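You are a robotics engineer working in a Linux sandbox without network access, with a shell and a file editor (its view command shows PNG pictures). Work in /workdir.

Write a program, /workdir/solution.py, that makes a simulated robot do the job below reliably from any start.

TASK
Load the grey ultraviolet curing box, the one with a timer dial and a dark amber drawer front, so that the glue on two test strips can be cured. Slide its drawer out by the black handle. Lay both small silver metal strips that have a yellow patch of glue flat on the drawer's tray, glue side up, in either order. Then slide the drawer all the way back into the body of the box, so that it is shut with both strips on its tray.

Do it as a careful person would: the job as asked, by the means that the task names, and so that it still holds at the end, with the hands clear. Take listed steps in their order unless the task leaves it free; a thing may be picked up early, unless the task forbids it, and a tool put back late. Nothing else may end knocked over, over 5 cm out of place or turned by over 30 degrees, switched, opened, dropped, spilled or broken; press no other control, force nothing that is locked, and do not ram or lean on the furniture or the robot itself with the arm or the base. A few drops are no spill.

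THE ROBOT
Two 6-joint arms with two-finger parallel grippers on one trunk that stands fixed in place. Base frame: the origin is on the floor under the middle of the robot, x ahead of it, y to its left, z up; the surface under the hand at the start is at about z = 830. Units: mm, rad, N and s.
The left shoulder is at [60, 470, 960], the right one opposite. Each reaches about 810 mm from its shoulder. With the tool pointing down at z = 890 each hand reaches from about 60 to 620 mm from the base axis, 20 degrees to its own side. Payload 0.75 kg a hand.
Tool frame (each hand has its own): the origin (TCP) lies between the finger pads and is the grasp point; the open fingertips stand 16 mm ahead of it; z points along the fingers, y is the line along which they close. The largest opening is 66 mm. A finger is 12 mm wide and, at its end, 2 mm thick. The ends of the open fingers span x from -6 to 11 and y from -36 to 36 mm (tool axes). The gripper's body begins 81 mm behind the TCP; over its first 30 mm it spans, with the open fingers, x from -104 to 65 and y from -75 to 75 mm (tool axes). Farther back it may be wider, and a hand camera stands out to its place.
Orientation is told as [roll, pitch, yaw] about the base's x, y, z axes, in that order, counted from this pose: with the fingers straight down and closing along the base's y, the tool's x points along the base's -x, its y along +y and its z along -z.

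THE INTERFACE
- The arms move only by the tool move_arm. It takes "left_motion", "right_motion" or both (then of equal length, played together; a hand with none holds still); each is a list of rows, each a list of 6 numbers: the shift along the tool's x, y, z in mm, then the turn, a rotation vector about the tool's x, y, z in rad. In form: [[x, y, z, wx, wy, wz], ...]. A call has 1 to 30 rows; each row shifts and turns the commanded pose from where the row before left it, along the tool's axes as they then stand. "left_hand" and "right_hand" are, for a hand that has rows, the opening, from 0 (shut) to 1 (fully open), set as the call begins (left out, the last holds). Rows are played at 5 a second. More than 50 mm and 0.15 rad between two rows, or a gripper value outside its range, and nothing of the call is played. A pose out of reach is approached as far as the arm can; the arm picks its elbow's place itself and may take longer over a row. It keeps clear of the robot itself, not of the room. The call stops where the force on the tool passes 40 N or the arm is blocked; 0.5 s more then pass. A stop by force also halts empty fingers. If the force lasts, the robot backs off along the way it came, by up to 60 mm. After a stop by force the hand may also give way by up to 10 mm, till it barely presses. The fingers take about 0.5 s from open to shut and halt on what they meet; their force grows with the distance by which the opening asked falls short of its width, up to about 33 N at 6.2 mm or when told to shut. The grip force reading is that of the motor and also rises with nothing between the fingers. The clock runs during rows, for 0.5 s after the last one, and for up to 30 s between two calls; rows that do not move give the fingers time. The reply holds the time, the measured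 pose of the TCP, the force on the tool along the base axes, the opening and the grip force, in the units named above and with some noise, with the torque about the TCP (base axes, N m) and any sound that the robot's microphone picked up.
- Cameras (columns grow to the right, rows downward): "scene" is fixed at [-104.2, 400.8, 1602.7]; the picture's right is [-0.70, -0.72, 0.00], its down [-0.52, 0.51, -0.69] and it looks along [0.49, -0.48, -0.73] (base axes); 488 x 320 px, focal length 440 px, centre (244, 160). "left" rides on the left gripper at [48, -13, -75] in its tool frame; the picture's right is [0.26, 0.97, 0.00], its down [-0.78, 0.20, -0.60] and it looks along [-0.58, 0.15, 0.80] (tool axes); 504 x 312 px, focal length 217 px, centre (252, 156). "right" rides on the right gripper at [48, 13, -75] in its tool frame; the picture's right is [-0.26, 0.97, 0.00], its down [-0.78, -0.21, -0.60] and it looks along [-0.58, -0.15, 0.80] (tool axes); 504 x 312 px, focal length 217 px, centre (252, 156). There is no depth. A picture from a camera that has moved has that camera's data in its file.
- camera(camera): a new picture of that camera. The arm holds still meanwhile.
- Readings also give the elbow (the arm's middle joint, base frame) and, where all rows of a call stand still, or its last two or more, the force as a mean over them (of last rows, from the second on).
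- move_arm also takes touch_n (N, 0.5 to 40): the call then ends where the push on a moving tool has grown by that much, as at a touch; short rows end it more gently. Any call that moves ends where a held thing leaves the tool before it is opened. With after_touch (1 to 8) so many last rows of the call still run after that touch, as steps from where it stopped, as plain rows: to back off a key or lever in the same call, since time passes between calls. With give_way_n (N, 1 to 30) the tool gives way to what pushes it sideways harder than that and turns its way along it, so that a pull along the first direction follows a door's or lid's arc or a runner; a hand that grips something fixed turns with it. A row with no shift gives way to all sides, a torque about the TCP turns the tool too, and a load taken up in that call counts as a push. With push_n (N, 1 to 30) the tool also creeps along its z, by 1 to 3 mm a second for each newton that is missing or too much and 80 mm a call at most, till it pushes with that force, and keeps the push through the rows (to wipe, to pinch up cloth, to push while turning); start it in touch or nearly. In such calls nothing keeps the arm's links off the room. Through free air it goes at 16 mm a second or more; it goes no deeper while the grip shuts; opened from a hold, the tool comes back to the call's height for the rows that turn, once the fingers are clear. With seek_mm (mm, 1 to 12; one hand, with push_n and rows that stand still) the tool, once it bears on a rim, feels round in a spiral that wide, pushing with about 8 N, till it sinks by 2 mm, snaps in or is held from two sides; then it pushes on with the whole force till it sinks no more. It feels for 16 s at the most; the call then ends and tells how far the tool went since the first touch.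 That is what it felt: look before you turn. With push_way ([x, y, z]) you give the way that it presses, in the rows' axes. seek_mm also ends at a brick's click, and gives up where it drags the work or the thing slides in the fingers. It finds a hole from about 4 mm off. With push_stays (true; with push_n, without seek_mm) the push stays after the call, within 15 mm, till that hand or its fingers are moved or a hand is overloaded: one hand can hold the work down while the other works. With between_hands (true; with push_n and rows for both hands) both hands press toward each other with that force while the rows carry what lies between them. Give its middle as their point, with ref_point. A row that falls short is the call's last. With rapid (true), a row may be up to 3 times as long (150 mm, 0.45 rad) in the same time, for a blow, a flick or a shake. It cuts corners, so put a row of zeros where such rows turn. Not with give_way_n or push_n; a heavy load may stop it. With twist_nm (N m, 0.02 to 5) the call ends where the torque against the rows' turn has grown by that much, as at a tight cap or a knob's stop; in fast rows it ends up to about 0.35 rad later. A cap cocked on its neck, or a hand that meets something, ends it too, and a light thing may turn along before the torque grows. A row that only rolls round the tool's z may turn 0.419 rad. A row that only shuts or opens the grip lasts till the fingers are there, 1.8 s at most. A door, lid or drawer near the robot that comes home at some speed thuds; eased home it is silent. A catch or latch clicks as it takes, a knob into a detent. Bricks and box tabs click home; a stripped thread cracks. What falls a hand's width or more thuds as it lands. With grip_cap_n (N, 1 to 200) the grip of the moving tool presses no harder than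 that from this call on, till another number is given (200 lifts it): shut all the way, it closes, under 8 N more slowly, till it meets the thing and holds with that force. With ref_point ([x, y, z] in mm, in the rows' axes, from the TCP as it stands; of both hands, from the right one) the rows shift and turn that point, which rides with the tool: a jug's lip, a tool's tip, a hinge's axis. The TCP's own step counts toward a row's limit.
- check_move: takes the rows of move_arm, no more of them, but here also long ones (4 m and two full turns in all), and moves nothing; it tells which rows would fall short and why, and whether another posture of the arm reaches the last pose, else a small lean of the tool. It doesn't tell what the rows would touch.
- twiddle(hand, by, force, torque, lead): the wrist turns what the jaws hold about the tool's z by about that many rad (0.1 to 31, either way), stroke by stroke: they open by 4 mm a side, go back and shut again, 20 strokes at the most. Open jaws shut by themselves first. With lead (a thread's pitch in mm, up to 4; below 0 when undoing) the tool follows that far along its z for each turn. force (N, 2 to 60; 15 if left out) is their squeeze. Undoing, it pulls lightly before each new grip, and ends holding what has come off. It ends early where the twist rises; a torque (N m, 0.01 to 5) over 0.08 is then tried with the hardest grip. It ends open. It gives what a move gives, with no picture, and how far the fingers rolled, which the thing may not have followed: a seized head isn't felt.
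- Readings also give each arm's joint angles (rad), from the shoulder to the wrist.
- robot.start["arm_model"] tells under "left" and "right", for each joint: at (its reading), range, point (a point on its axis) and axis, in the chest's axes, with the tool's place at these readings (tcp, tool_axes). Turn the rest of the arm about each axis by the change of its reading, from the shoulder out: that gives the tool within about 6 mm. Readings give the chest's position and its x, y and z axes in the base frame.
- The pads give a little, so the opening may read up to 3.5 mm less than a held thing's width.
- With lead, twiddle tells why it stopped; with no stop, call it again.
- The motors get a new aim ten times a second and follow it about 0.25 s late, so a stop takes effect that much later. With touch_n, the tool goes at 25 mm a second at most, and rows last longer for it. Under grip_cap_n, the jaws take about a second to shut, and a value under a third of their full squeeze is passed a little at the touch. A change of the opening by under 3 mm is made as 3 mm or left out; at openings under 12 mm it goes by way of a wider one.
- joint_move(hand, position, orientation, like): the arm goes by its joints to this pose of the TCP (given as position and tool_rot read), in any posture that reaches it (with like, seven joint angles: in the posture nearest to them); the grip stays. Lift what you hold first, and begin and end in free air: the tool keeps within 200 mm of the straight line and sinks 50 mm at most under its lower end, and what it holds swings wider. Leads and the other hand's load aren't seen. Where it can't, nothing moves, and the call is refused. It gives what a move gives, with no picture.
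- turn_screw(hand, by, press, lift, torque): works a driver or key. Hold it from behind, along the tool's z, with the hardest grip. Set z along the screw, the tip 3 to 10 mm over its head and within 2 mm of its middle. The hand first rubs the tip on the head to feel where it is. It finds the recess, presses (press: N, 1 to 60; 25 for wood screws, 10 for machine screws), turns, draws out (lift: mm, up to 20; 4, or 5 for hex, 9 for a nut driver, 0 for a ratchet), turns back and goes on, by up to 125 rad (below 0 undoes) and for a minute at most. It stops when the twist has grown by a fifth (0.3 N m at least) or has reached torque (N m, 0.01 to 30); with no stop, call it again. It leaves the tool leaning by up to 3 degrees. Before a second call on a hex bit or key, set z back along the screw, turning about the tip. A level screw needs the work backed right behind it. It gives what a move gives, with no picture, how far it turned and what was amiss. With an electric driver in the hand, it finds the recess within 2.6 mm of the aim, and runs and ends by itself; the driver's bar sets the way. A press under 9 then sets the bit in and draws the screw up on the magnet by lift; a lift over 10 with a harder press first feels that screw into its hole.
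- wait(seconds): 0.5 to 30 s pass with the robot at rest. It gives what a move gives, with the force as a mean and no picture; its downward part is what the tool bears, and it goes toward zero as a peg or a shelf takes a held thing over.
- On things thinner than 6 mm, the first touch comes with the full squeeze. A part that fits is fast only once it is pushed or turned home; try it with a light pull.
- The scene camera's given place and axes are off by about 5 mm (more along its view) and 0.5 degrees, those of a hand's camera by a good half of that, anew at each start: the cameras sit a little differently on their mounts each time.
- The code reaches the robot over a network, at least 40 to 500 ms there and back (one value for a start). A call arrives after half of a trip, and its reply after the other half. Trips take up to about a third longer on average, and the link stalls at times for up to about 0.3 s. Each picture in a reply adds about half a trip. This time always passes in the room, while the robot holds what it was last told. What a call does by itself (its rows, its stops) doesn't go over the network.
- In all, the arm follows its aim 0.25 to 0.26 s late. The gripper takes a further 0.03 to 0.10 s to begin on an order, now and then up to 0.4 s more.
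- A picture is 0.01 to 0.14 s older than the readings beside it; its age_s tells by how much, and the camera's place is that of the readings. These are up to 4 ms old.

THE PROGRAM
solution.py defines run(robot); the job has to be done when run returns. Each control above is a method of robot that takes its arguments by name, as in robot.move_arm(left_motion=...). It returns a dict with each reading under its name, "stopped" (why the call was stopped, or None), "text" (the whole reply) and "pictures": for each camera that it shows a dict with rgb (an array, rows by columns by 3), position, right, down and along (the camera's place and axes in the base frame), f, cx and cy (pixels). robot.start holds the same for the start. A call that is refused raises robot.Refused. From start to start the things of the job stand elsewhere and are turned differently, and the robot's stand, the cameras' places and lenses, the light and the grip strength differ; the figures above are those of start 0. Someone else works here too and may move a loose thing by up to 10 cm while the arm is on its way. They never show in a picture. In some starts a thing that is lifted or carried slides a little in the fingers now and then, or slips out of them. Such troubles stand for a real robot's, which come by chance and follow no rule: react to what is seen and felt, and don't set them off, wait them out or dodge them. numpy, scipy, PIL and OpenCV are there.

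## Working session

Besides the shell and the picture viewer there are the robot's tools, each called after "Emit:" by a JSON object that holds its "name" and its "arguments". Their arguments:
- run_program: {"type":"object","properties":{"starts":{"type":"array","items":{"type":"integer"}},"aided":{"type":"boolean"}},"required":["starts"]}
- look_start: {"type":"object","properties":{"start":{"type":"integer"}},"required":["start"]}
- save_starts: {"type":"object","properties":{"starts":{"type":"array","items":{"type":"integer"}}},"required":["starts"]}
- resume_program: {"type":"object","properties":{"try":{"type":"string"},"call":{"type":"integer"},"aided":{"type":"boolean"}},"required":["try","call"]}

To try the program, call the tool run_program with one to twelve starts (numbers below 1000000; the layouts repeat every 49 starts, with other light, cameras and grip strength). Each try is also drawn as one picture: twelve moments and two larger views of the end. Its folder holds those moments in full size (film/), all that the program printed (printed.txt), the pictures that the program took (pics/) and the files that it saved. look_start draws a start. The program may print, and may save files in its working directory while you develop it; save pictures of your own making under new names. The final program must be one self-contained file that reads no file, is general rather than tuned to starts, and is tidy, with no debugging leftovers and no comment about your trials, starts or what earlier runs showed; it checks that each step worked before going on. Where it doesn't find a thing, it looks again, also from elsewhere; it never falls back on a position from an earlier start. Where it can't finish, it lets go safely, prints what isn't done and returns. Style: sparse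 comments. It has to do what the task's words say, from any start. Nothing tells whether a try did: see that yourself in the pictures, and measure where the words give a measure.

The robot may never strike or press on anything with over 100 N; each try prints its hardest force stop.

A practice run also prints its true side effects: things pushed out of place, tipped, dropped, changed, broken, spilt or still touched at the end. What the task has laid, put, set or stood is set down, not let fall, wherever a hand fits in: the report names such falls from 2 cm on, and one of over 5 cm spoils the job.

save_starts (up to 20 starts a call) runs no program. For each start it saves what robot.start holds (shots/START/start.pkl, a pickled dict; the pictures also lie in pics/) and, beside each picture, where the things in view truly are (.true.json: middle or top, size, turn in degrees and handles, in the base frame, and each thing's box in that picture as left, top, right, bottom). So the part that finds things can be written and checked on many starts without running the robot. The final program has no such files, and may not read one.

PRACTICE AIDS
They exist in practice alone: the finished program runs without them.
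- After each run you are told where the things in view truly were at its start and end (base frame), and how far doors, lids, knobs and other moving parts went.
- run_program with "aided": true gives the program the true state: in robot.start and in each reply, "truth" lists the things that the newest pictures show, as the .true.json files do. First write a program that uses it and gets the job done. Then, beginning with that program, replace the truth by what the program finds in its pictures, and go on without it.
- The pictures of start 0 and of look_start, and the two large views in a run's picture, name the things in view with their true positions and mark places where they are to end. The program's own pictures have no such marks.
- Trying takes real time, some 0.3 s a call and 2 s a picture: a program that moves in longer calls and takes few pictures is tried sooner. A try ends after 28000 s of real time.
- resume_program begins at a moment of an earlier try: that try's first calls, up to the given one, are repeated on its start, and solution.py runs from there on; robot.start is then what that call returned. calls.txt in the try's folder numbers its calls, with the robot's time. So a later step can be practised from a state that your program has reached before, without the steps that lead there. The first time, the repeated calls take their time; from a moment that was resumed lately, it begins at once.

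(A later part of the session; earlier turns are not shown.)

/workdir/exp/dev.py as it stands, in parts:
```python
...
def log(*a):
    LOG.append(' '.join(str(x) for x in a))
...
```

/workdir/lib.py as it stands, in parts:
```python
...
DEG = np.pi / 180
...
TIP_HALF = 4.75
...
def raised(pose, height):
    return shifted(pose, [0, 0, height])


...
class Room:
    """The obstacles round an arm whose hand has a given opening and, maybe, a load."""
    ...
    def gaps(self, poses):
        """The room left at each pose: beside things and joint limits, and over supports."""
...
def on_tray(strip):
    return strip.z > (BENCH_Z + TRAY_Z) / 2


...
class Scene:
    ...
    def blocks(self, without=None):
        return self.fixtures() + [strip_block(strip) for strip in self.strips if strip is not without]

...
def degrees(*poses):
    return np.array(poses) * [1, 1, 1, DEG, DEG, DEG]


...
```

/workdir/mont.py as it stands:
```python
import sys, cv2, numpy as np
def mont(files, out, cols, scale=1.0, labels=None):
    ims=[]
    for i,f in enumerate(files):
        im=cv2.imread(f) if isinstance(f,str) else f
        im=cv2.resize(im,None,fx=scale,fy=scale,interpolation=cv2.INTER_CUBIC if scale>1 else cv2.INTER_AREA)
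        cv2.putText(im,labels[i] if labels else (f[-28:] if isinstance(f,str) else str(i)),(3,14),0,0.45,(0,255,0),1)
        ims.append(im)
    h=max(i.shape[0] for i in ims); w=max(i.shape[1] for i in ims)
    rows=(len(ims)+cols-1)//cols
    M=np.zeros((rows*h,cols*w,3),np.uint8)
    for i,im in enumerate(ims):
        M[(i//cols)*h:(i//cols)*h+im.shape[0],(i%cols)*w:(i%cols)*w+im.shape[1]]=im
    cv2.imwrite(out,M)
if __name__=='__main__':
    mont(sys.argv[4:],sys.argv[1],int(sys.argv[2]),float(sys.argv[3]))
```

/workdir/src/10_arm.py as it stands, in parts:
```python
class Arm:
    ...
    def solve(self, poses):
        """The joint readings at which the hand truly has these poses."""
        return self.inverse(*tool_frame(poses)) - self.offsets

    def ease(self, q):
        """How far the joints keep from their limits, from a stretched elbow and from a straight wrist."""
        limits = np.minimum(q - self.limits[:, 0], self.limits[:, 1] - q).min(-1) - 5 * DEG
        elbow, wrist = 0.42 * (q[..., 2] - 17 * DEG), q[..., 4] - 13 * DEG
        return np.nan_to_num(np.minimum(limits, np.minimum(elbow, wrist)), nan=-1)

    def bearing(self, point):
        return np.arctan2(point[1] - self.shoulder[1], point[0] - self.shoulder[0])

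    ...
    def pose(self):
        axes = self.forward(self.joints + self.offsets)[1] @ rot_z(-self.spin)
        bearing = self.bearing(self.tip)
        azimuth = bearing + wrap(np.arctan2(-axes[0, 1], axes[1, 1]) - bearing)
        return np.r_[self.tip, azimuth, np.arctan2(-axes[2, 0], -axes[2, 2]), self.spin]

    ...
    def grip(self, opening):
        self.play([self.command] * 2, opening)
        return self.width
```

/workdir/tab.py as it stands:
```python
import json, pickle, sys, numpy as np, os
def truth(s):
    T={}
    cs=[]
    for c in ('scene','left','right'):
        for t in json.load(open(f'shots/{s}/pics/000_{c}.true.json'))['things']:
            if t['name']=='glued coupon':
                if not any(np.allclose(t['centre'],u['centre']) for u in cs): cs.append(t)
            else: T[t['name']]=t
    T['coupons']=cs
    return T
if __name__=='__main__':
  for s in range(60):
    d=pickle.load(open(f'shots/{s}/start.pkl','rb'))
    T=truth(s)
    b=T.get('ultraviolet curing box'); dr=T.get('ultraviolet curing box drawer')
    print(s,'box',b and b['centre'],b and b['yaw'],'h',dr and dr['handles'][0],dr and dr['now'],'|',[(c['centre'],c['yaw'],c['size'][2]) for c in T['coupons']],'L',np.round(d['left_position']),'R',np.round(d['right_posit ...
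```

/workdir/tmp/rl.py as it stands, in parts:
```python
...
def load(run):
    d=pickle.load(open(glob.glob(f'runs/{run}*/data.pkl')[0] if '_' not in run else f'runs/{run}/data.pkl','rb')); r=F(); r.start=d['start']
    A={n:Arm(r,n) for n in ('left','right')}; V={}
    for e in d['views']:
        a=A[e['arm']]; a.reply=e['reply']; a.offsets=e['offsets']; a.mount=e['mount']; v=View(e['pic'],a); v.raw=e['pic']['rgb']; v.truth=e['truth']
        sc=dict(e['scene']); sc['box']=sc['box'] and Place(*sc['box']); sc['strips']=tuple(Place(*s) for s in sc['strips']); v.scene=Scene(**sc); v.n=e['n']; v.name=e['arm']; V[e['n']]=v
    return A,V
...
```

```bash
cd /workdir && cat > tmp/lg.sh <<'EOF'
#!/bin/bash
grep -h "SHIFT\|STOP\|touch\|grip.* right 0 \|seen .*'\|PULL\|LETGO\|NOWAY\|^box\|analyser" runs/$1/log.txt | sed 's/stopped in row//; s/(right hand): the force on the tool passed its limit.*/F/; s/hints [0-9]* //; s/\.0//g' | cut -c1-150 | head -${2:-60}
EOF
chmod +x tmp/lg.sh; tmp/lg.sh 023_start27 42; echo; tmp/lg.sh 023_start4 62
```

```text
box (564 153 0 1) [True, True, True, True, True] [ 0.7  0.2 -0.7 -1.4  1.3 -0.7] [ 1.2 -0.3 -0.  -2.3 -2.4  0.2]
  seen 10 ['(574 -44 830 167)'] 
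  seen 12 ['(573 -45 830 167)'] 
analyser [array([ -14.1, -444.6,  906. ])]
  seen 18 ['(724 -97 830 -38)'] [([565, -47, 834], 166), ([716, -103, 835], -38)]
SHIFT 19 open49 (573 -45 830 167) -> (560 -117 830 -179) [598 -50 834 -5 54 0] [585 -117 834 1 54 0] 2
  seen 20 ['(578 -51 830 166)'] [([565, -47, 834], 166), ([716, -103, 835], -38)]
  touch 25 aim 3 [-0.7  0.5  3.8] [-4.1, -3.2, 6.8]
  grip 26 right 0 23.9
  touch 34 aim 1 [ 0.5 -0.2  4.2] [-2.6, 0.5, 7.5]
  seen 38 ['(561 -117 830 179)'] [([548, -113, 834], 180), ([716, -103, 835], -38)]
PULL 48 199 200
SHIFT 53 open46 (561 -117 830 179) -> (538 90 862 -119) [587 -117 834 -1 54 0] [551 113 866 61 54 0] 3
  seen 54 ['(560 -117 830 180)'] [([548, -113, 834], 180), ([716, -103, 835], -38)]
  touch 60 aim 1 [0.  0.4 4.4] [-7.8, -5.9, 10.3]
  grip 61 right 0 23.9
  STOP 66  4 F
  touch 71 aim 1 [-0.5  2.   6.7] [-4.2, -4.5, 7]
  seen 75 ['(538 94 862 -120)'] [([527, 90, 866], -122), ([716, -103, 835], -38)]
PULL 85 0 0
SHIFT 90 open0 (724 -97 830 -38) -> (589 -133 830 -38) [697 -80 837 14 54 0] [562 -116 837 14 54 0] 0
  seen 94 ['(722 -96 830 -38)'] [([725, 90, 866], -122), ([716, -103, 835], -38)]
  touch 101 aim 1 [1.  0.4 0. ] [-9.7, -6.9, 7.8]
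  seen 117 ['(721 -96 830 -38)'] [([725, 90, 866], -122), ([716, -103, 835], -38)]
SHIFT 118 open0 (721 -96 830 -38) -> (586 -133 830 -38) [693 -80 837 14 54 0] [558 -116 837 14 54 0] 0
  seen 122 ['(722 -97 830 -37)'] [([725, 90, 866], -122), ([716, -103, 835], -38)]
  touch 129 aim 1 [1.3 0.3 1.3] [3.2, 2.7, 6.5]
  seen 141 ['(728 -94 830 -40)'] [([725, 90, 866], -122), ([716, -103, 835], -38)]
SHIFT 142 open0 (728 -94 830 -40) -> (588 -94 830 -40) [701 -76 837 19 54 0] [561 -76 837 19 54 0] 0
  seen 146 ['(723 -96 830 -38)'] [([725, 90, 866], -122), ([716, -103, 835], -38)]
  touch 154 aim -1 [0.6 0.2 0.4] [5.9, 5.2, 6.1]
  seen 166 ['(725 -95 830 -39)'] [([725, 90, 866], -122), ([716, -103, 835], -38)]
SHIFT 167 open0 (725 -95 830 -39) -> (590 -131 830 -39) [698 -78 837 14 54 0] [562 -114 837 14 54 0] 0
  seen 171 ['(723 -97 830 -38)'] [([725, 90, 866], -122), ([716, -103, 835], -38)]
  touch 182 aim -1 [1.  0.1 0.8] [6.8, 7.5, 5.6]
  seen 198 ['(722 -97 830 -38)'] [([725, 90, 866], -122), ([717, -103, 835], -38)]
SHIFT 199 open0 (722 -97 830 -38) -> (587 -133 830 -38) [694 -81 837 14 54 0] [559 -117 837 14 54 0] 0
  seen 203 ['(722 -97 830 -38)'] [([725, 90, 866], -122), ([717, -103, 835], -38)]
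  touch 212 aim -3 [0.2 1.7 0.1] [5.5, 4.5, 7.9]
  seen 226 ['(735 -105 830 -39)'] [([725, 90, 866], -122), ([717, -103, 835], -38)]
SHIFT 227 open0 (735 -105 830 -39) -> (595 -105 830 -39) [708 -88 837 18 54 0] [568 -88 837 18 54 0] 0
  seen 231 ['(723 -97 830 -38)'] [([725, 90, 866], -122), ([717, -103, 835], -38)]

 NOWAY 12 right [409 49 947 75 25 0] [397 140 1000 36 35 0]
box (556 202 0 1) [True, True, False, True, True, True] [ 0.1 -0.4 -0.2 -1.9  1.5 -2.3] [-0.5 -0.3 -0.2  1.7  1.7  3.4]
  seen 16 ['(526 -93 830 53)'] [([533, -91, 834], 54), ([636, -124, 835], 53)]
analyser [array([ -12.8, -447.8,  906. ])]
  seen 18 ['(633 -125 830 53)'] [([533, -91, 834], 54), ([636, -124, 835], 53)]
SHIFT 19 open0 (633 -125 830 53) -> (605 -127 830 5) [630 -164 833 -34 46 0] [576 -152 833 -34 46 0] 0
  seen 20 ['(632 -127 830 54)'] [([533, -91, 834], 54), ([636, -124, 835], 53)]
  touch 28 aim 3 [-1.4  3.9  3.2] [0.5, 1.7, 6.1]
  seen 33 ['(579 -117 830 52)'] [([533, -91, 834], 54), ([583, -114, 835], 50)]
SHIFT 35 open66 (579 -117 830 52) -> (430 -130 830 1) [593 -101 832 4 22 0] [453 -130 832 1 22 0] 2
  seen 36 ['(578 -115 830 51)'] [([533, -91, 834], 54), ([583, -114, 835], 50)]
  STOP 38  5 F
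  touch 43 aim 1 [0.7 0.8 4.2] [19.8, 16.3, 7.7]
  grip 44 right 0 42.2
  seen 48 ['(575 -114 830 47)'] [([533, -91, 834], 54), ([579, -112, 835], 47)]
SHIFT 49 open66 (575 -114 830 47) -> (430 -130 830 1) [591 -99 832 -1 30 0] [453 -130 832 1 30 0] 2
  seen 50 ['(576 -115 830 48)'] [([533, -91, 834], 54), ([579, -112, 835], 47)]
  touch 58 aim -1 [-0.9  1.8  3.1] [5.6, 7.9, 12.1]
  grip 59 right 0 41.8
  seen 63 ['(574 -115 830 42)'] [([533, -91, 834], 54), ([577, -112, 835], 41)]
SHIFT 64 open66 (574 -115 830 42) -> (430 -130 830 1) [592 -102 833 -6 36 0] [454 -130 833 1 36 0] 2
  seen 65 ['(575 -116 830 43)'] [([533, -91, 834], 54), ([577, -112, 835], 41)]
  touch 71 aim 1 [-0.9  1.5  3.2] [-0.8, -1, 7.4]
  grip 72 right 0 42.2
  seen 76 ['(573 -116 830 39)'] [([533, -91, 834], 54), ([576, -112, 835], 38)]
SHIFT 77 open46 (526 -93 830 53) -> (490 -69 830 16) [515 -109 831 53 12 0] [472 -74 831 16 12 0] 2
  seen 78 ['(528 -90 830 54)'] [([533, -91, 834], 54), ([576, -112, 835], 38)]
  touch 84 aim 1 [0.4 1.3 4.5] [8.9, 6, 11.3]
  grip 85 right 0 24
  touch 93 aim 1 [ 1.7 -1.2  2.3] [4.5, 6, 9.6]
  seen 97 ['(491 -70 830 17)'] [([495, -70, 834], 15), ([576, -112, 835], 38)]
SHIFT 98 open0 (573 -116 830 39) -> (546 -111 830 -9) [568 -147 833 -30 42 0] [518 -123 833 -30 42 0] 0
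  seen 99 ['(573 -115 830 40)'] [([495, -70, 834], 15), ([576, -112, 835], 38)]
  touch 105 aim 1 [-1.5  1.2  3. ] [-5.9, -5.8, 6.2]
  seen 110 ['(527 -93 830 34)'] [([495, -70, 834], 16), ([531, -90, 835], 33)]
SHIFT 112 open59 (527 -93 830 34) -> (430 -130 830 16) [511 -104 830 66 0 0] [411 -135 830 16 0 0] 2
  seen 117 ['(490 -70 830 17)', '(525 -89 830 34)'] [([495, -70, 834], 16), ([531, -90, 835], 33)]
  STOP 122  4 F
  touch 127 aim 1 [-1.1  3.5  8.3] [5.3, 3.2, 12.9]
  grip 128 right 0 0
  seen 132 ['(492 -69 830 18)', '(538 -100 830 23)'] [([499, -71, 834], 18), ([543, -101, 835], 21)]
SHIFT 133 open46 (538 -100 830 23) -> (460 -130 830 16) [521 -107 831 23 12 0] [442 -135 831 16 12 0] 2
  seen 134 ['(538 -100 830 22)'] [([499, -71, 834], 18), ([543, -101, 835], 21)]
  touch 140 aim 1 [ 0.1 -0.8  4.9] [-0.7, -1.2, 11.5]
  grip 141 right 0 24
  touch 150 aim -1 [1.1 0.5 2.8] [0.3, -0.6, 11.3]
  seen 154 ['(463 -128 830 15)'] [([499, -71, 834], 18), ([467, -129, 835], 14)]
PULL 164 199 198.4
SHIFT 169 open46 (492 -69 830 18) -> (463 124 862 91) [477 -74 833 18 46 0] [463 109 865 91 46 0] 3
  seen 170 ['(471 -134 830 14)', '(503 -74 830 18)'] [([499, -71, 834], 18), ([467, -129, 835], 14)]
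  touch 176 aim 1 [-0.4  1.1  4.7] [-1.6, -0.3, 9.5]
  grip 177 right 0 23.8
  STOP 182  3 F
  STOP 183  3 F
  touch 188 aim 1 [ 3.  -0.1  7. ] [12.5, 11.2, 9.6]
  seen 192 ['(466 133 862 90)'] [([469, 121, 866], 89), ([467, -129, 835], 14)]
SHIFT 194 open46 (471 -134 830 14) -> (527 131 862 71) [456 -138 834 14 50 0] [522 117 866 71 50 0] 3
  seen 198 ['(460 -127 830 14)'] [([469, 121, 866], 89), ([467, -129, 835], 14)]
SHIFT 199 open46 (460 -127 830 14) -> (527 131 862 71) [445 -131 834 14 50 0] [522 117 866 71 50 0] 3
  seen 203 ['(460 -127 830 15)'] [([469, 121, 866], 89), ([467, -129, 835], 14)]
  touch 210 aim 1 [-0.1  0.6  5.3] [-2.9, -1.1, 12.1]
  grip 211 right 0 24
```

```bash
cd /workdir && tmp/lg.sh 023_start24 24 | grep -v "^box\|analyser"; echo; tmp/lg.sh 023_start3 50| grep -v "^box\|analyser"; cat > tmp/c6.py <<'EOF'
from rl import *
A,V=load('023_start27'); v=V[94]; R=A['right']; sc=v.scene; st=[s for s in sc.strips if not on_tray(s)][0]
print(st, np.hypot(st.x-60,st.y+470), np.degrees(R.bearing(st.origin)), R.lengths, np.degrees(R.offsets))
b=sc.blocks(st)
for nm,c in (('bare',(-20,0)),('bare end',(-32,0)),('hook',(-24,21)),('hook2',(-33,21)),('end',(-48,0))):
  for tilt in (46,50,54,58,62):
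    P=np.array([st.pose(*c,TIP_HALF*np.sin(tilt*DEG),0,tilt*DEG) for a in range(-30,60,6)]); P[:,3]=np.arange(-30,60,6)*DEG
    q=R.solve(raised(P,7)); be,ov=Room(R,b,0 if 'hook' in nm else 60).gaps(raised(P,7))
    print(nm,tilt,'bend',np.degrees(q[:,2]).round().astype(int).clip(-1),'beside',be.round().astype(int).clip(-9),'over',ov.round().astype(int).max())
EOF
OMP_NUM_THREADS=1 python tmp/c6.py 2>/dev/null
```

```text
  seen 18 ['(526 -194 830 17)', '(688 -101 830 -40)'] [([533, -199, 834], 16), ([701, -110, 835], -40)]
SHIFT 20 open0 (688 -101 830 -40) -> (661 -105 830 9) [691 -76 834 45 54 0] [641 -99 834 45 54 0] 0
  seen 25 ['(529 -201 830 18)', '(696 -107 830 -41)'] [([533, -199, 834], 16), ([701, -110, 835], -40)]
  touch 35 aim -1 [1.5 1.2 9.4] [-14.8, -6, 11.7]
  seen 44 ['(531 -204 830 18)'] [([533, -199, 834], 16), ([649, -134, 835], -39)]
  seen 46 ['(641 -126 830 -38)'] [([533, -199, 834], 16), ([649, -134, 835], -39)]
SHIFT 47 open0 (641 -126 830 -38) -> (614 -131 830 11) [643 -101 833 51 46 0] [594 -126 833 51 46 0] 0
  seen 48 ['(645 -128 830 -39)'] [([533, -199, 834], 16), ([649, -134, 835], -39)]
  touch 53 aim 3 [0.3 1.9 7.9] [-3, -2.3, 9.3]
  seen 58 ['(599 -154 830 -38)'] [([533, -199, 834], 16), ([603, -160, 835], -38)]
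SHIFT 61 open66 (599 -154 830 -38) -> (496 -139 830 -74) [583 -137 832 94 30 0] [490 -116 832 106 30 0] 2
  seen 62 ['(598 -153 830 -37)'] [([533, -199, 834], 16), ([603, -160, 835], -38)]
  touch 69 aim 1 [1.3 0.3 9.5] [13.8, 4.2, 12.5]
  grip 70 right 0 0
  seen 74 ['(605 -182 830 -35)'] [([533, -199, 834], 16), ([611, -189, 835], -36)]
SHIFT 75 open66 (605 -182 830 -35) -> (496 -139 830 16) [591 -170 832 13 22 0] [479 -144 832 16 22 0] 2
  seen 76 ['(607 -185 830 -35)'] [([533, -199, 834], 16), ([611, -189, 835], -36)]
  touch 82 aim 1 [-1.5  1.6  5.7] [-7.6, -4.7, 10.9]
  grip 83 right 0 29.2
 LETGO 84
  seen 88 ['(622 -181 830 -10)'] [([533, -199, 834], 16), ([628, -186, 835], -11)]
PULL 98 199 199.2

  seen 16 ['(601 -123 830 130)'] [([607, -124, 834], 132), ([697, -151, 835], 90)]
  seen 18 ['(600 -123 830 129)', '(691 -152 830 88)'] [([607, -124, 834], 132), ([697, -151, 835], 90)]
SHIFT 19 open66 (600 -123 830 129) -> (441 -113 830 103) [613 -135 832 81 30 0] [445 -130 832 103 30 0] 3
  seen 20 ['(601 -118 830 130)'] [([607, -124, 834], 132), ([697, -151, 835], 90)]
  STOP 24  5 F
  touch 28 aim 3 [0.1 2.4 5.2] [8.8, 3.4, 5.3]
  grip 29 right 0 23.8
  touch 40 aim 1 [-0.7 -0.2  3.6] [-1, -1.6, 8.5]
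  seen 44 ['(441 -115 830 101)'] [([449, -122, 834], 103), ([697, -151, 835], 90)]
SHIFT 47 open66 (691 -152 830 88) -> (438 -203 830 -2) [693 -170 833 40 36 0] [422 -203 833 -2 36 0] 2
  seen 48 ['(693 -147 830 89)'] [([449, -122, 834], 103), ([697, -151, 835], 90)]
  touch 52 aim 5 [-1.1 -0.7  4.5] [11.3, 4.8, 3.6]
  grip 53 right 0 0
  seen 57 ['(730 -138 830 45)'] [([449, -122, 834], 103), ([734, -141, 835], 46)]
SHIFT 58 open56 (730 -138 830 45) -> (438 -203 830 -2) [720 -151 833 21 46 0] [423 -203 833 -2 46 0] 2
  seen 59 ['(732 -141 830 46)'] [([449, -122, 834], 103), ([734, -141, 835], 46)]
  touch 63 aim 5 [-1.6 -1.5  3.7] [-11.2, -7.4, 6.4]
  grip 64 right 0 24
  touch 73 aim 1 [1.  0.1 4.6] [-1.4, -1.7, 9.8]
  seen 77 ['(450 -121 830 102)', '(447 -206 830 -4)'] [([449, -122, 834], 103), ([447, -206, 835], -2)]
PULL 87 199 200
SHIFT 92 open46 (450 -121 830 102) -> (428 27 862 48) [453 -137 832 102 30 0] [417 15 864 48 30 0] 3
  seen 93 ['(440 -114 830 101)'] [([449, -122, 834], 103), ([447, -206, 835], -2)]
  touch 99 aim 1 [ 0.2 -1.6  4.7] [3.4, -0.2, 14.1]
  grip 100 right 0 23.8
  touch 112 aim -1 [0.8 0.6 2.6] [2, 1, 9.1]
  seen 116 ['(432 28 862 46)'] [([435, 24, 866], 48), ([447, -206, 835], -2)]
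SHIFT 118 open46 (447 -206 830 -4) -> (398 58 862 48) [428 -205 831 -4 12 0] [385 44 863 48 12 0] 4
  seen 119 ['(440 -205 830 -3)'] [([435, 24, 866], 48), ([447, -206, 835], -2)]
  touch 126 aim 1 [ 0.6 -0.9  3.3] [-0.8, 1.5, 13.6]
  STOP 127  1 F
  grip 127 right 0 24
  touch 138 aim -1 [5.3 0.8 5.8] [-0.1, 0.5, 2.8]
  seen 149 ['(429 26 862 45)'] [([435, 24, 866], 48), ([447, -206, 835], -2)]
  seen 153 ['(438 -207 830 -3)'] [([435, 24, 866], 48), ([447, -206, 835], -2)]
SHIFT 154 open46 (438 -207 830 -3) -> (398 73 862 58) [420 -206 832 -3 22 0] [389 58 864 58 22 0] 4
  seen 155 ['(442 -207 830 -4)'] [([435, 24, 866], 48), ([447, -206, 835], -2)]
  touch 161 aim 1 [1.5 0.7 3.4] [-1, 1.5, 12.3]
  grip 162 right 0 23.8
  touch 172 aim 1 [2.3 1.  4. ] [-5.6, -6.8, 6.4]
  seen 176 ['(431 25 862 47)', '(400 73 862 58)'] [([435, 24, 866], 48), ([406, 71, 867], 59)]
PULL 186 0 0
Place(x=np.float64(724.4807751979814), y=np.float64(-96.51112216195746), z=830.0, yaw=np.float64(5.614567646019817)) 762.252348291844 29.3364377485701 [305.8 299.9 199.7] [ 1.2 -0.3 -0.  -2.3 -2.4  0.2]
bare 46 bend [-1 -1 -1 -1 -1 -1 -1 -1 -1  8 11 10 -1 -1 -1] beside [-9 -9 -9 -9 -9 -9 -9 -9 -9 -9 -8 -9 -9 -9 -9] over 2
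bare 50 bend [-1 -1 -1 -1 -1 -1 -1 11 19 23 24 24 21 14 -1] beside [-9 -9 -9 -9 -9 -9 -9 -9 -4 -1  0  0 -3 -9 -9] over 2
bare 54 bend [-1 -1 -1 -1 -1 -1 12 23 28 31 32 31 29 24 16] beside [-9 -9 -9 -9 -9 -9 -9 -3  1  3  4  4 -6 -9 -9] over 2
bare 58 bend [-1 -1 -1 -1 -1 -1 22 29 34 37 38 37 35 31 24] beside [-9 -9 -9 -9 -9 -9 -5  0  4  6  4  6 -9 -9 -9] over 0
bare 62 bend [-1 -1 -1 -1 -1 15 27 34 38 41 42 41 39 35 29] beside [-9 -9 -9 -9 -9 -9 -3  2  5 -1 -8 -3 -9 -9 -9] over 0
bare end 46 bend [-1 -1 -1 -1 -1 -1 -1 -1  9 15 18 17 13 -1 -1] beside [-9 -9 -9 -9 -9 -9 -9 -9 -9 -5 -3 -4 -7 -9 -9] over 2
bare end 50 bend [-1 -1 -1 -1 -1 -1 -1 16 23 26 28 27 25 20 10] beside [-9 -9 -9 -9 -9 -9 -9 -6 -1  2  3  2  1 -6 -9] over 2
bare end 54 bend [-1 -1 -1 -1 -1 -1 16 25 31 34 35 34 32 28 22] beside [-9 -9 -9 -9 -9 -9 -8 -1  3  5  6  6  4 -9 -9] over 2
bare end 58 bend [-1 -1 -1 -1 -1  9 24 31 36 39 40 40 38 34 29] beside [-9 -9 -9 -9 -9 -9 -6  2  5  7  2  4  1 -9 -9] over 0
bare end 62 bend [-1 -1 -1 -1 -1 18 29 36 40 43 44 44 42 38 33] beside [-9 -9 -9 -9 -9 -9 -6  3  7  0 -9 -5 -5 -9 -9] over 0
hook 46 bend [-1 -1 -1 -1 -1 -1 -1 -1 -1 -1 -1 -1 -1 -1 -1] beside [-9 -9 -9 -9 -9 -9 -9 -9 -9 -9 -9 -9 -9 -9 -9] over 0
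hook 50 bend [-1 -1 -1 -1 -1 -1 -1 -1 -1 -1 -1 -1 -1 -1 -1] beside [-9 -9 -9 -9 -9 -9 -9 -9 -9 -9 -9 -9 -9 -9 -9] over 0
hook 54 bend [-1 -1 -1 -1 -1 -1 -1 -1 -1 12 15 14  8 -1 -1] beside [-9 -9 -9 -9 -9 -9 -9 -9 -9 -9 -9 -9 -9 -9 -9] over 2
hook 58 bend [-1 -1 -1 -1 -1 -1 -1  4 18 23 25 24 21 14 -1] beside [-9 -9 -9 -9 -9 -9 -9 -9 -8 -4 -3 -4 -6 -9 -9] over 0
hook 62 bend [-1 -1 -1 -1 -1 -1 -1 18 25 29 31 30 28 22 11] beside [-9 -9 -9 -9 -9 -9 -9 -9 -5 -2 -1 -1 -3 -9 -9] over 0
hook2 46 bend [-1 -1 -1 -1 -1 -1 -1 -1 -1 -1 -1 -1 -1 -1 -1] beside [-9 -9 -9 -9 -9 -9 -9 -9 -9 -9 -9 -9 -9 -9 -9] over 0
hook2 50 bend [-1 -1 -1 -1 -1 -1 -1 -1 -1 -1 -1 -1 -1 -1 -1] beside [-9 -9 -9 -9 -9 -9 -9 -9 -9 -9 -9 -9 -9 -9 -9] over 0
hook2 54 bend [-1 -1 -1 -1 -1 -1 -1 -1  8 16 19 18 15 -1 -1] beside [-9 -9 -9 -9 -9 -9 -9 -9 -9 -8 -6 -6 -9 -9 -9] over 2
hook2 58 bend [-1 -1 -1 -1 -1 -1 -1 11 21 25 27 27 24 19  3] beside [-9 -9 -9 -9 -9 -9 -9 -9 -7 -3 -1 -1 -3 -7 -9] over 0
hook2 62 bend [-1 -1 -1 -1 -1 -1 -1 20 27 31 33 32 30 26 17] beside [-9 -9 -9 -9 -9 -9 -9 -9 -5  0  0  1 -1 -7 -9] over 0
end 46 bend [-1 -1 -1 -1 -1 -1 -1  2 16 21 23 23 21 16 -1] beside [-9 -9 -9 -9 -9 -9 -9 -9 -6 -1  1  1 -1 -5 -9] over 2
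end 50 bend [-1 -1 -1 -1 -1 -1  8 21 27 30 32 32 30 26 20] beside [-9 -9 -9 -9 -9 -9 -9 -9 -4  3  6  6  4  2 -7] over 2
end 54 bend [-1 -1 -1 -1 -1 -1 20 28 33 36 38 38 36 33 28] beside [-9 -9 -9 -9 -9 -9 -9 -9 -2  5  9  9  7  1 -9] over 2
end 58 bend [-1 -1 -1 -1 -1 15 27 34 39 41 43 43 41 38 33] beside [-9 -9 -9 -9 -9 -9 -9 -9 -1  7  0  1  7 -2 -9] over 0
end 62 bend [-1 -1 -1 -1 -1 21 32 38 42 45 46 46 45 42 38] beside [-9 -9 -9 -9 -9 -9 -9 -7  1  1 -9 -8  2 -8 -9] over 0
```

```bash
cd /workdir && cat > tmp/c7.py <<'EOF'
from rl import *
A,V=load('023_start27'); v=V[94]; R=A['right']; sc=v.scene; st=[s for s in sc.strips if not on_tray(s)][0]
print(np.degrees(R.limits).T)
b=sc.blocks(st)
for c in ((-20,0),(-33,21),(-33,17)):
 for tilt in (54,56):
  for az in (18,30,42):
    P=st.pose(*c,TIP_HALF*np.sin(tilt*DEG),0,tilt*DEG); P[3]=az*DEG
    q=R.solve(raised(P,7)[None]); rm=Room(R,b,0)
    print(c,tilt,az,np.degrees(q[0]),'ease %.1f'%(1.5*R.ease(q)[0]/DEG),[round(float(Room(R,[k],0).gaps(raised(P,7)[None])[0][0])) for k in b[1:]])
for k in b[1:]: print(k.low,k.high,k.margin)
EOF
OMP_NUM_THREADS=1 python tmp/c7.py 2>/dev/null; tmp/lg.sh 023_start9 14 | grep -v "^box\|analyser"; tmp/lg.sh 023_start28 40 | grep -v "^box\|analyser"
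```

```text
[[-175.   -92.8   -9.2 -175.  -105.  -175. ]
 [ 175.    81.2  166.8  175.   126.   175. ]]
(-20, 0) 54 18 [ 33.2  75.4  28.  -27.7  29.7  36.8] ease 1.2 [1, 1, 1, 1, 1, 1, 1, 1, 1, 1, 1, 1]
(-20, 0) 54 30 [29.7 73.4 32.   0.1 23.3  2.4] ease 4.2 [4, 4, 4, 4, 4, 4, 4, 4, 4, 4, 4, 4]
(-20, 0) 54 42 [ 26.2  75.   28.9  29.9  28.4 -34.1] ease 1.9 [2, 2, 2, 2, 2, 2, 2, 2, 2, -6, 2, 2]
(-20, 0) 56 18 [ 33.3  74.4  31.2 -33.4  26.4  42.5] ease 2.7 [3, 3, 3, 3, 3, 3, 3, 3, 3, 3, 3, 3]
(-20, 0) 56 30 [29.7 72.6 34.9 -0.5 19.3  3. ] ease 5.5 [6, 6, 6, 6, 6, 6, 6, 6, 6, 6, 6, 6]
(-20, 0) 56 42 [ 26.1  74.   32.   35.5  25.  -39.7] ease 3.3 [3, 3, 3, 3, 3, 3, 3, 3, 3, -8, 3, 3]
(-33, 21) 54 18 [ 35.   85.4   8.  -22.6  39.4  31. ] ease -13.7 [-14, -14, -14, -14, -14, -14, -14, -14, -14, -14, -14, -14]
(-33, 21) 54 30 [31.6 80.  18.7 -2.7 30.1  5.9] ease -5.7 [-6, -6, -6, -6, -6, -6, -6, -6, -6, -6, -6, -6]
(-33, 21) 54 42 [ 28.2  82.   14.7  21.9  34.2 -24.5] ease -8.7 [-9, -9, -9, -9, -9, -9, -9, -9, -9, -9, -9, -9]
(-33, 21) 56 18 [ 35.1  82.1  15.8 -27.8  33.8  36.6] ease -8.7 [-9, -9, -9, -9, -9, -9, -9, -9, -9, -9, -9, -9]
(-33, 21) 56 30 [31.6 78.3 23.4 -3.8 25.2  7.1] ease -3.1 [-3, -3, -3, -3, -3, -3, -3, -3, -3, -3, -3, -3]
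(-33, 21) 56 42 [ 28.1  79.9  20.2  26.   29.3 -28.8] ease -5.5 [-5, -5, -5, -5, -5, -5, -5, -5, -5, -5, -5, -5]
(-33, 17) 54 18 [ 34.9  81.8  15.2 -24.7  36.1  33.6] ease -8.3 [-8, -8, -8, -8, -8, -8, -8, -8, -8, -8, -8, -8]
(-33, 17) 54 30 [31.5 78.1 22.7 -2.8 28.1  6. ] ease -2.7 [-3, -3, -3, -3, -3, -3, -3, -3, -3, -3, -3, -3]
(-33, 17) 54 42 [ 28.   79.7  19.4  23.5  32.  -26.4] ease -5.2 [-5, -5, -5, -5, -5, -5, -5, -5, -5, -5, -5, -5]
(-33, 17) 56 18 [ 35.   79.8  20.4 -29.7  31.8  38.8] ease -5.3 [-5, -5, -5, -5, -5, -5, -5, -5, -5, -5, -5, -5]
(-33, 17) 56 30 [31.5 76.7 26.7 -4.  23.5  7.2] ease -0.6 [-1, -1, -1, -1, -1, -1, -1, -1, -1, -1, -1, -1]
(-33, 17) 56 42 [ 27.9  78.1  23.9  27.8  27.7 -30.9] ease -2.7 [-3, -3, -3, -3, -3, -3, -3, -3, -3, -3, -3, -3]
(38, -160, 0) (340, 160, 1060) 6.0
(21, -118, 984) (40, -82, 1020) 8
(31, 36, 964) (40, 128, 992) 8
(29, -154, 0) (37, 154, 936) 4
(-5, -55, 884) (30, 55, 896) 6.0
(37, -145, 0) (300, 145, 862.0) 5
(-210, -2000, 0) (600, -680, 1120) 6.0
(-210, 280, 0) (600, 2000, 900) 6.0
(-45, -150, 0) (315, 50, 905) 9
(35, -138, 0) (315, 38, 985) 9
(62, -100, 0) (88, 0, 1020) 9
(-40, -12.5, -5) (40, 12.5, 10) 1
  seen 16 ['(536 -111 830 75)'] [([537, -111, 834], 75), ([565, -209, 835], 23)]
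  seen 18 ['(534 -109 830 74)', '(563 -209 830 23)'] [([537, -111, 834], 75), ([565, -209, 835], 23)]
SHIFT 19 open0 (563 -209 830 23) -> (575 -182 830 -26) [558 -233 834 -48 54 0] [561 -179 834 -48 54 0] 0
  seen 20 ['(564 -211 830 26)'] [([537, -111, 834], 75), ([565, -209, 835], 23)]
  touch 28 aim 1 [0.9 0.8 1.4] [3.2, 3.6, 5.8]
  seen 33 ['(568 -157 830 24)'] [([537, -111, 834], 75), ([570, -155, 835], 22)]
SHIFT 35 open66 (568 -157 830 24) -> (469 -151 830 -30) [553 -166 832 -24 30 0] [454 -143 832 -30 30 0] 2
  seen 36 ['(570 -157 830 23)'] [([537, -111, 834], 75), ([570, -155, 835], 22)]
  touch 44 aim -1 [-1.5  2.8  2. ] [-9.2, -5.4, 8]
  grip 45 right 0 23.8
  touch 54 aim -1 [0.1 1.3 1.9] [-0.3, 0.5, 8.8]
  seen 58 ['(484 -160 830 -30)'] [([537, -111, 834], 75), ([484, -157, 835], -30)]
  seen 16 ['(677 -94 830 17)'] [([594, -205, 834], 20), ([664, -82, 835], 17)]
  seen 18 ['(597 -211 830 18)'] [([594, -205, 834], 20), ([664, -82, 835], 17)]
SHIFT 19 open0 (597 -211 830 18) -> (573 -198 830 -30) [590 -235 834 -49 54 0] [552 -195 834 -49 54 0] 0
  seen 20 ['(596 -214 830 18)'] [([594, -205, 834], 20), ([664, -82, 835], 17)]
  touch 26 aim 5 [-0.2 -0.4  3.6] [3.8, 5.3, 6.7]
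  seen 31 ['(563 -179 830 10)'] [([560, -169, 834], 11), ([664, -82, 835], 17)]
SHIFT 33 open66 (563 -179 830 10) -> (500 -186 830 -32) [547 -185 833 -38 46 0] [487 -178 833 -32 46 0] 2
  seen 34 ['(565 -180 830 10)'] [([560, -169, 834], 11), ([664, -82, 835], 17)]
  touch 39 aim 3 [ 0.2 -0.4  4.1] [-8.2, -8, 7.6]
  grip 40 right 0 24
  touch 47 aim 3 [-0.3  0.5  3.9] [-1.4, 0.2, 7.5]
  seen 51 ['(503 -191 830 -33)'] [([499, -182, 834], -31), ([664, -82, 835], 17)]
PULL 63 199 200
SHIFT 68 open46 (677 -94 830 17) -> (490 93 862 68) [662 -98 833 17 46 0] [484 78 865 68 46 0] 4
  seen 72 ['(698 -181 830 24)'] [([499, -182, 834], -31), ([697, -174, 835], 25)]
SHIFT 77 open46 (503 -191 830 -33) -> (490 83 862 58) [489 -182 833 -33 36 0] [481 69 865 58 36 0] 3
  seen 78 ['(503 -190 830 -33)'] [([499, -182, 834], -31), ([697, -174, 835], 25)]
  touch 84 aim 1 [0.6 0.9 3.7] [-0.8, 2.2, 9.1]
  grip 85 right 0 24.1
  touch 94 aim 1 [0.9 1.4 4.4] [0.1, -0.7, 8.2]
  seen 98 ['(491 86 862 58)'] [([483, 86, 866], 60), ([697, -174, 835], 25)]
SHIFT 101 open66 (698 -181 830 24) -> (501 -156 830 -17) [684 -191 834 -24 54 0] [487 -152 834 -17 54 0] 2
  seen 105 ['(697 -180 830 24)'] [([483, 86, 866], 60), ([697, -174, 835], 25)]
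  touch 112 aim 3 [1.6 0.7 4.5] [-0.7, 0.7, 7.1]
  grip 113 right 0 0
  seen 123 ['(727 -208 830 -18)'] [([483, 86, 866], 60), ([724, -198, 835], -16)]
SHIFT 124 open46 (727 -208 830 -18) -> (501 -156 830 -17) [712 -203 834 -18 50 0] [486 -151 834 -17 50 0] 2
  seen 125 ['(730 -210 830 -18)'] [([483, 86, 866], 60), ([724, -198, 835], -16)]
  touch 134 aim -1 [1.3 1.6 4. ] [-16.2, -8.8, 9]
  grip 135 right 0 23.8
  touch 143 aim 1 [ 2.1 -0.1  4.4] [-1, -2.4, 7.7]
  seen 147 ['(503 -158 830 -18)'] [([483, 86, 866], 60), ([496, -149, 835], -15)]
SHIFT 148 open46 (503 -158 830 -18) -> (417 77 862 98) [487 -153 832 -18 30 0] [420 60 864 98 30 0] 3
  seen 149 ['(501 -156 830 -17)'] [([483, 86, 866], 60), ([496, -149, 835], -15)]
  touch 155 aim 1 [1.7 1.7 3.9] [2.9, 4.3, 10.4]
  grip 156 right 0 24.1
  touch 166 aim 1 [2.  0.5 6. ] [-6.7, -6.6, 4.9]
  seen 170 ['(417 89 862 98)'] [([483, 86, 866], 60), ([414, 79, 867], 99)]
```

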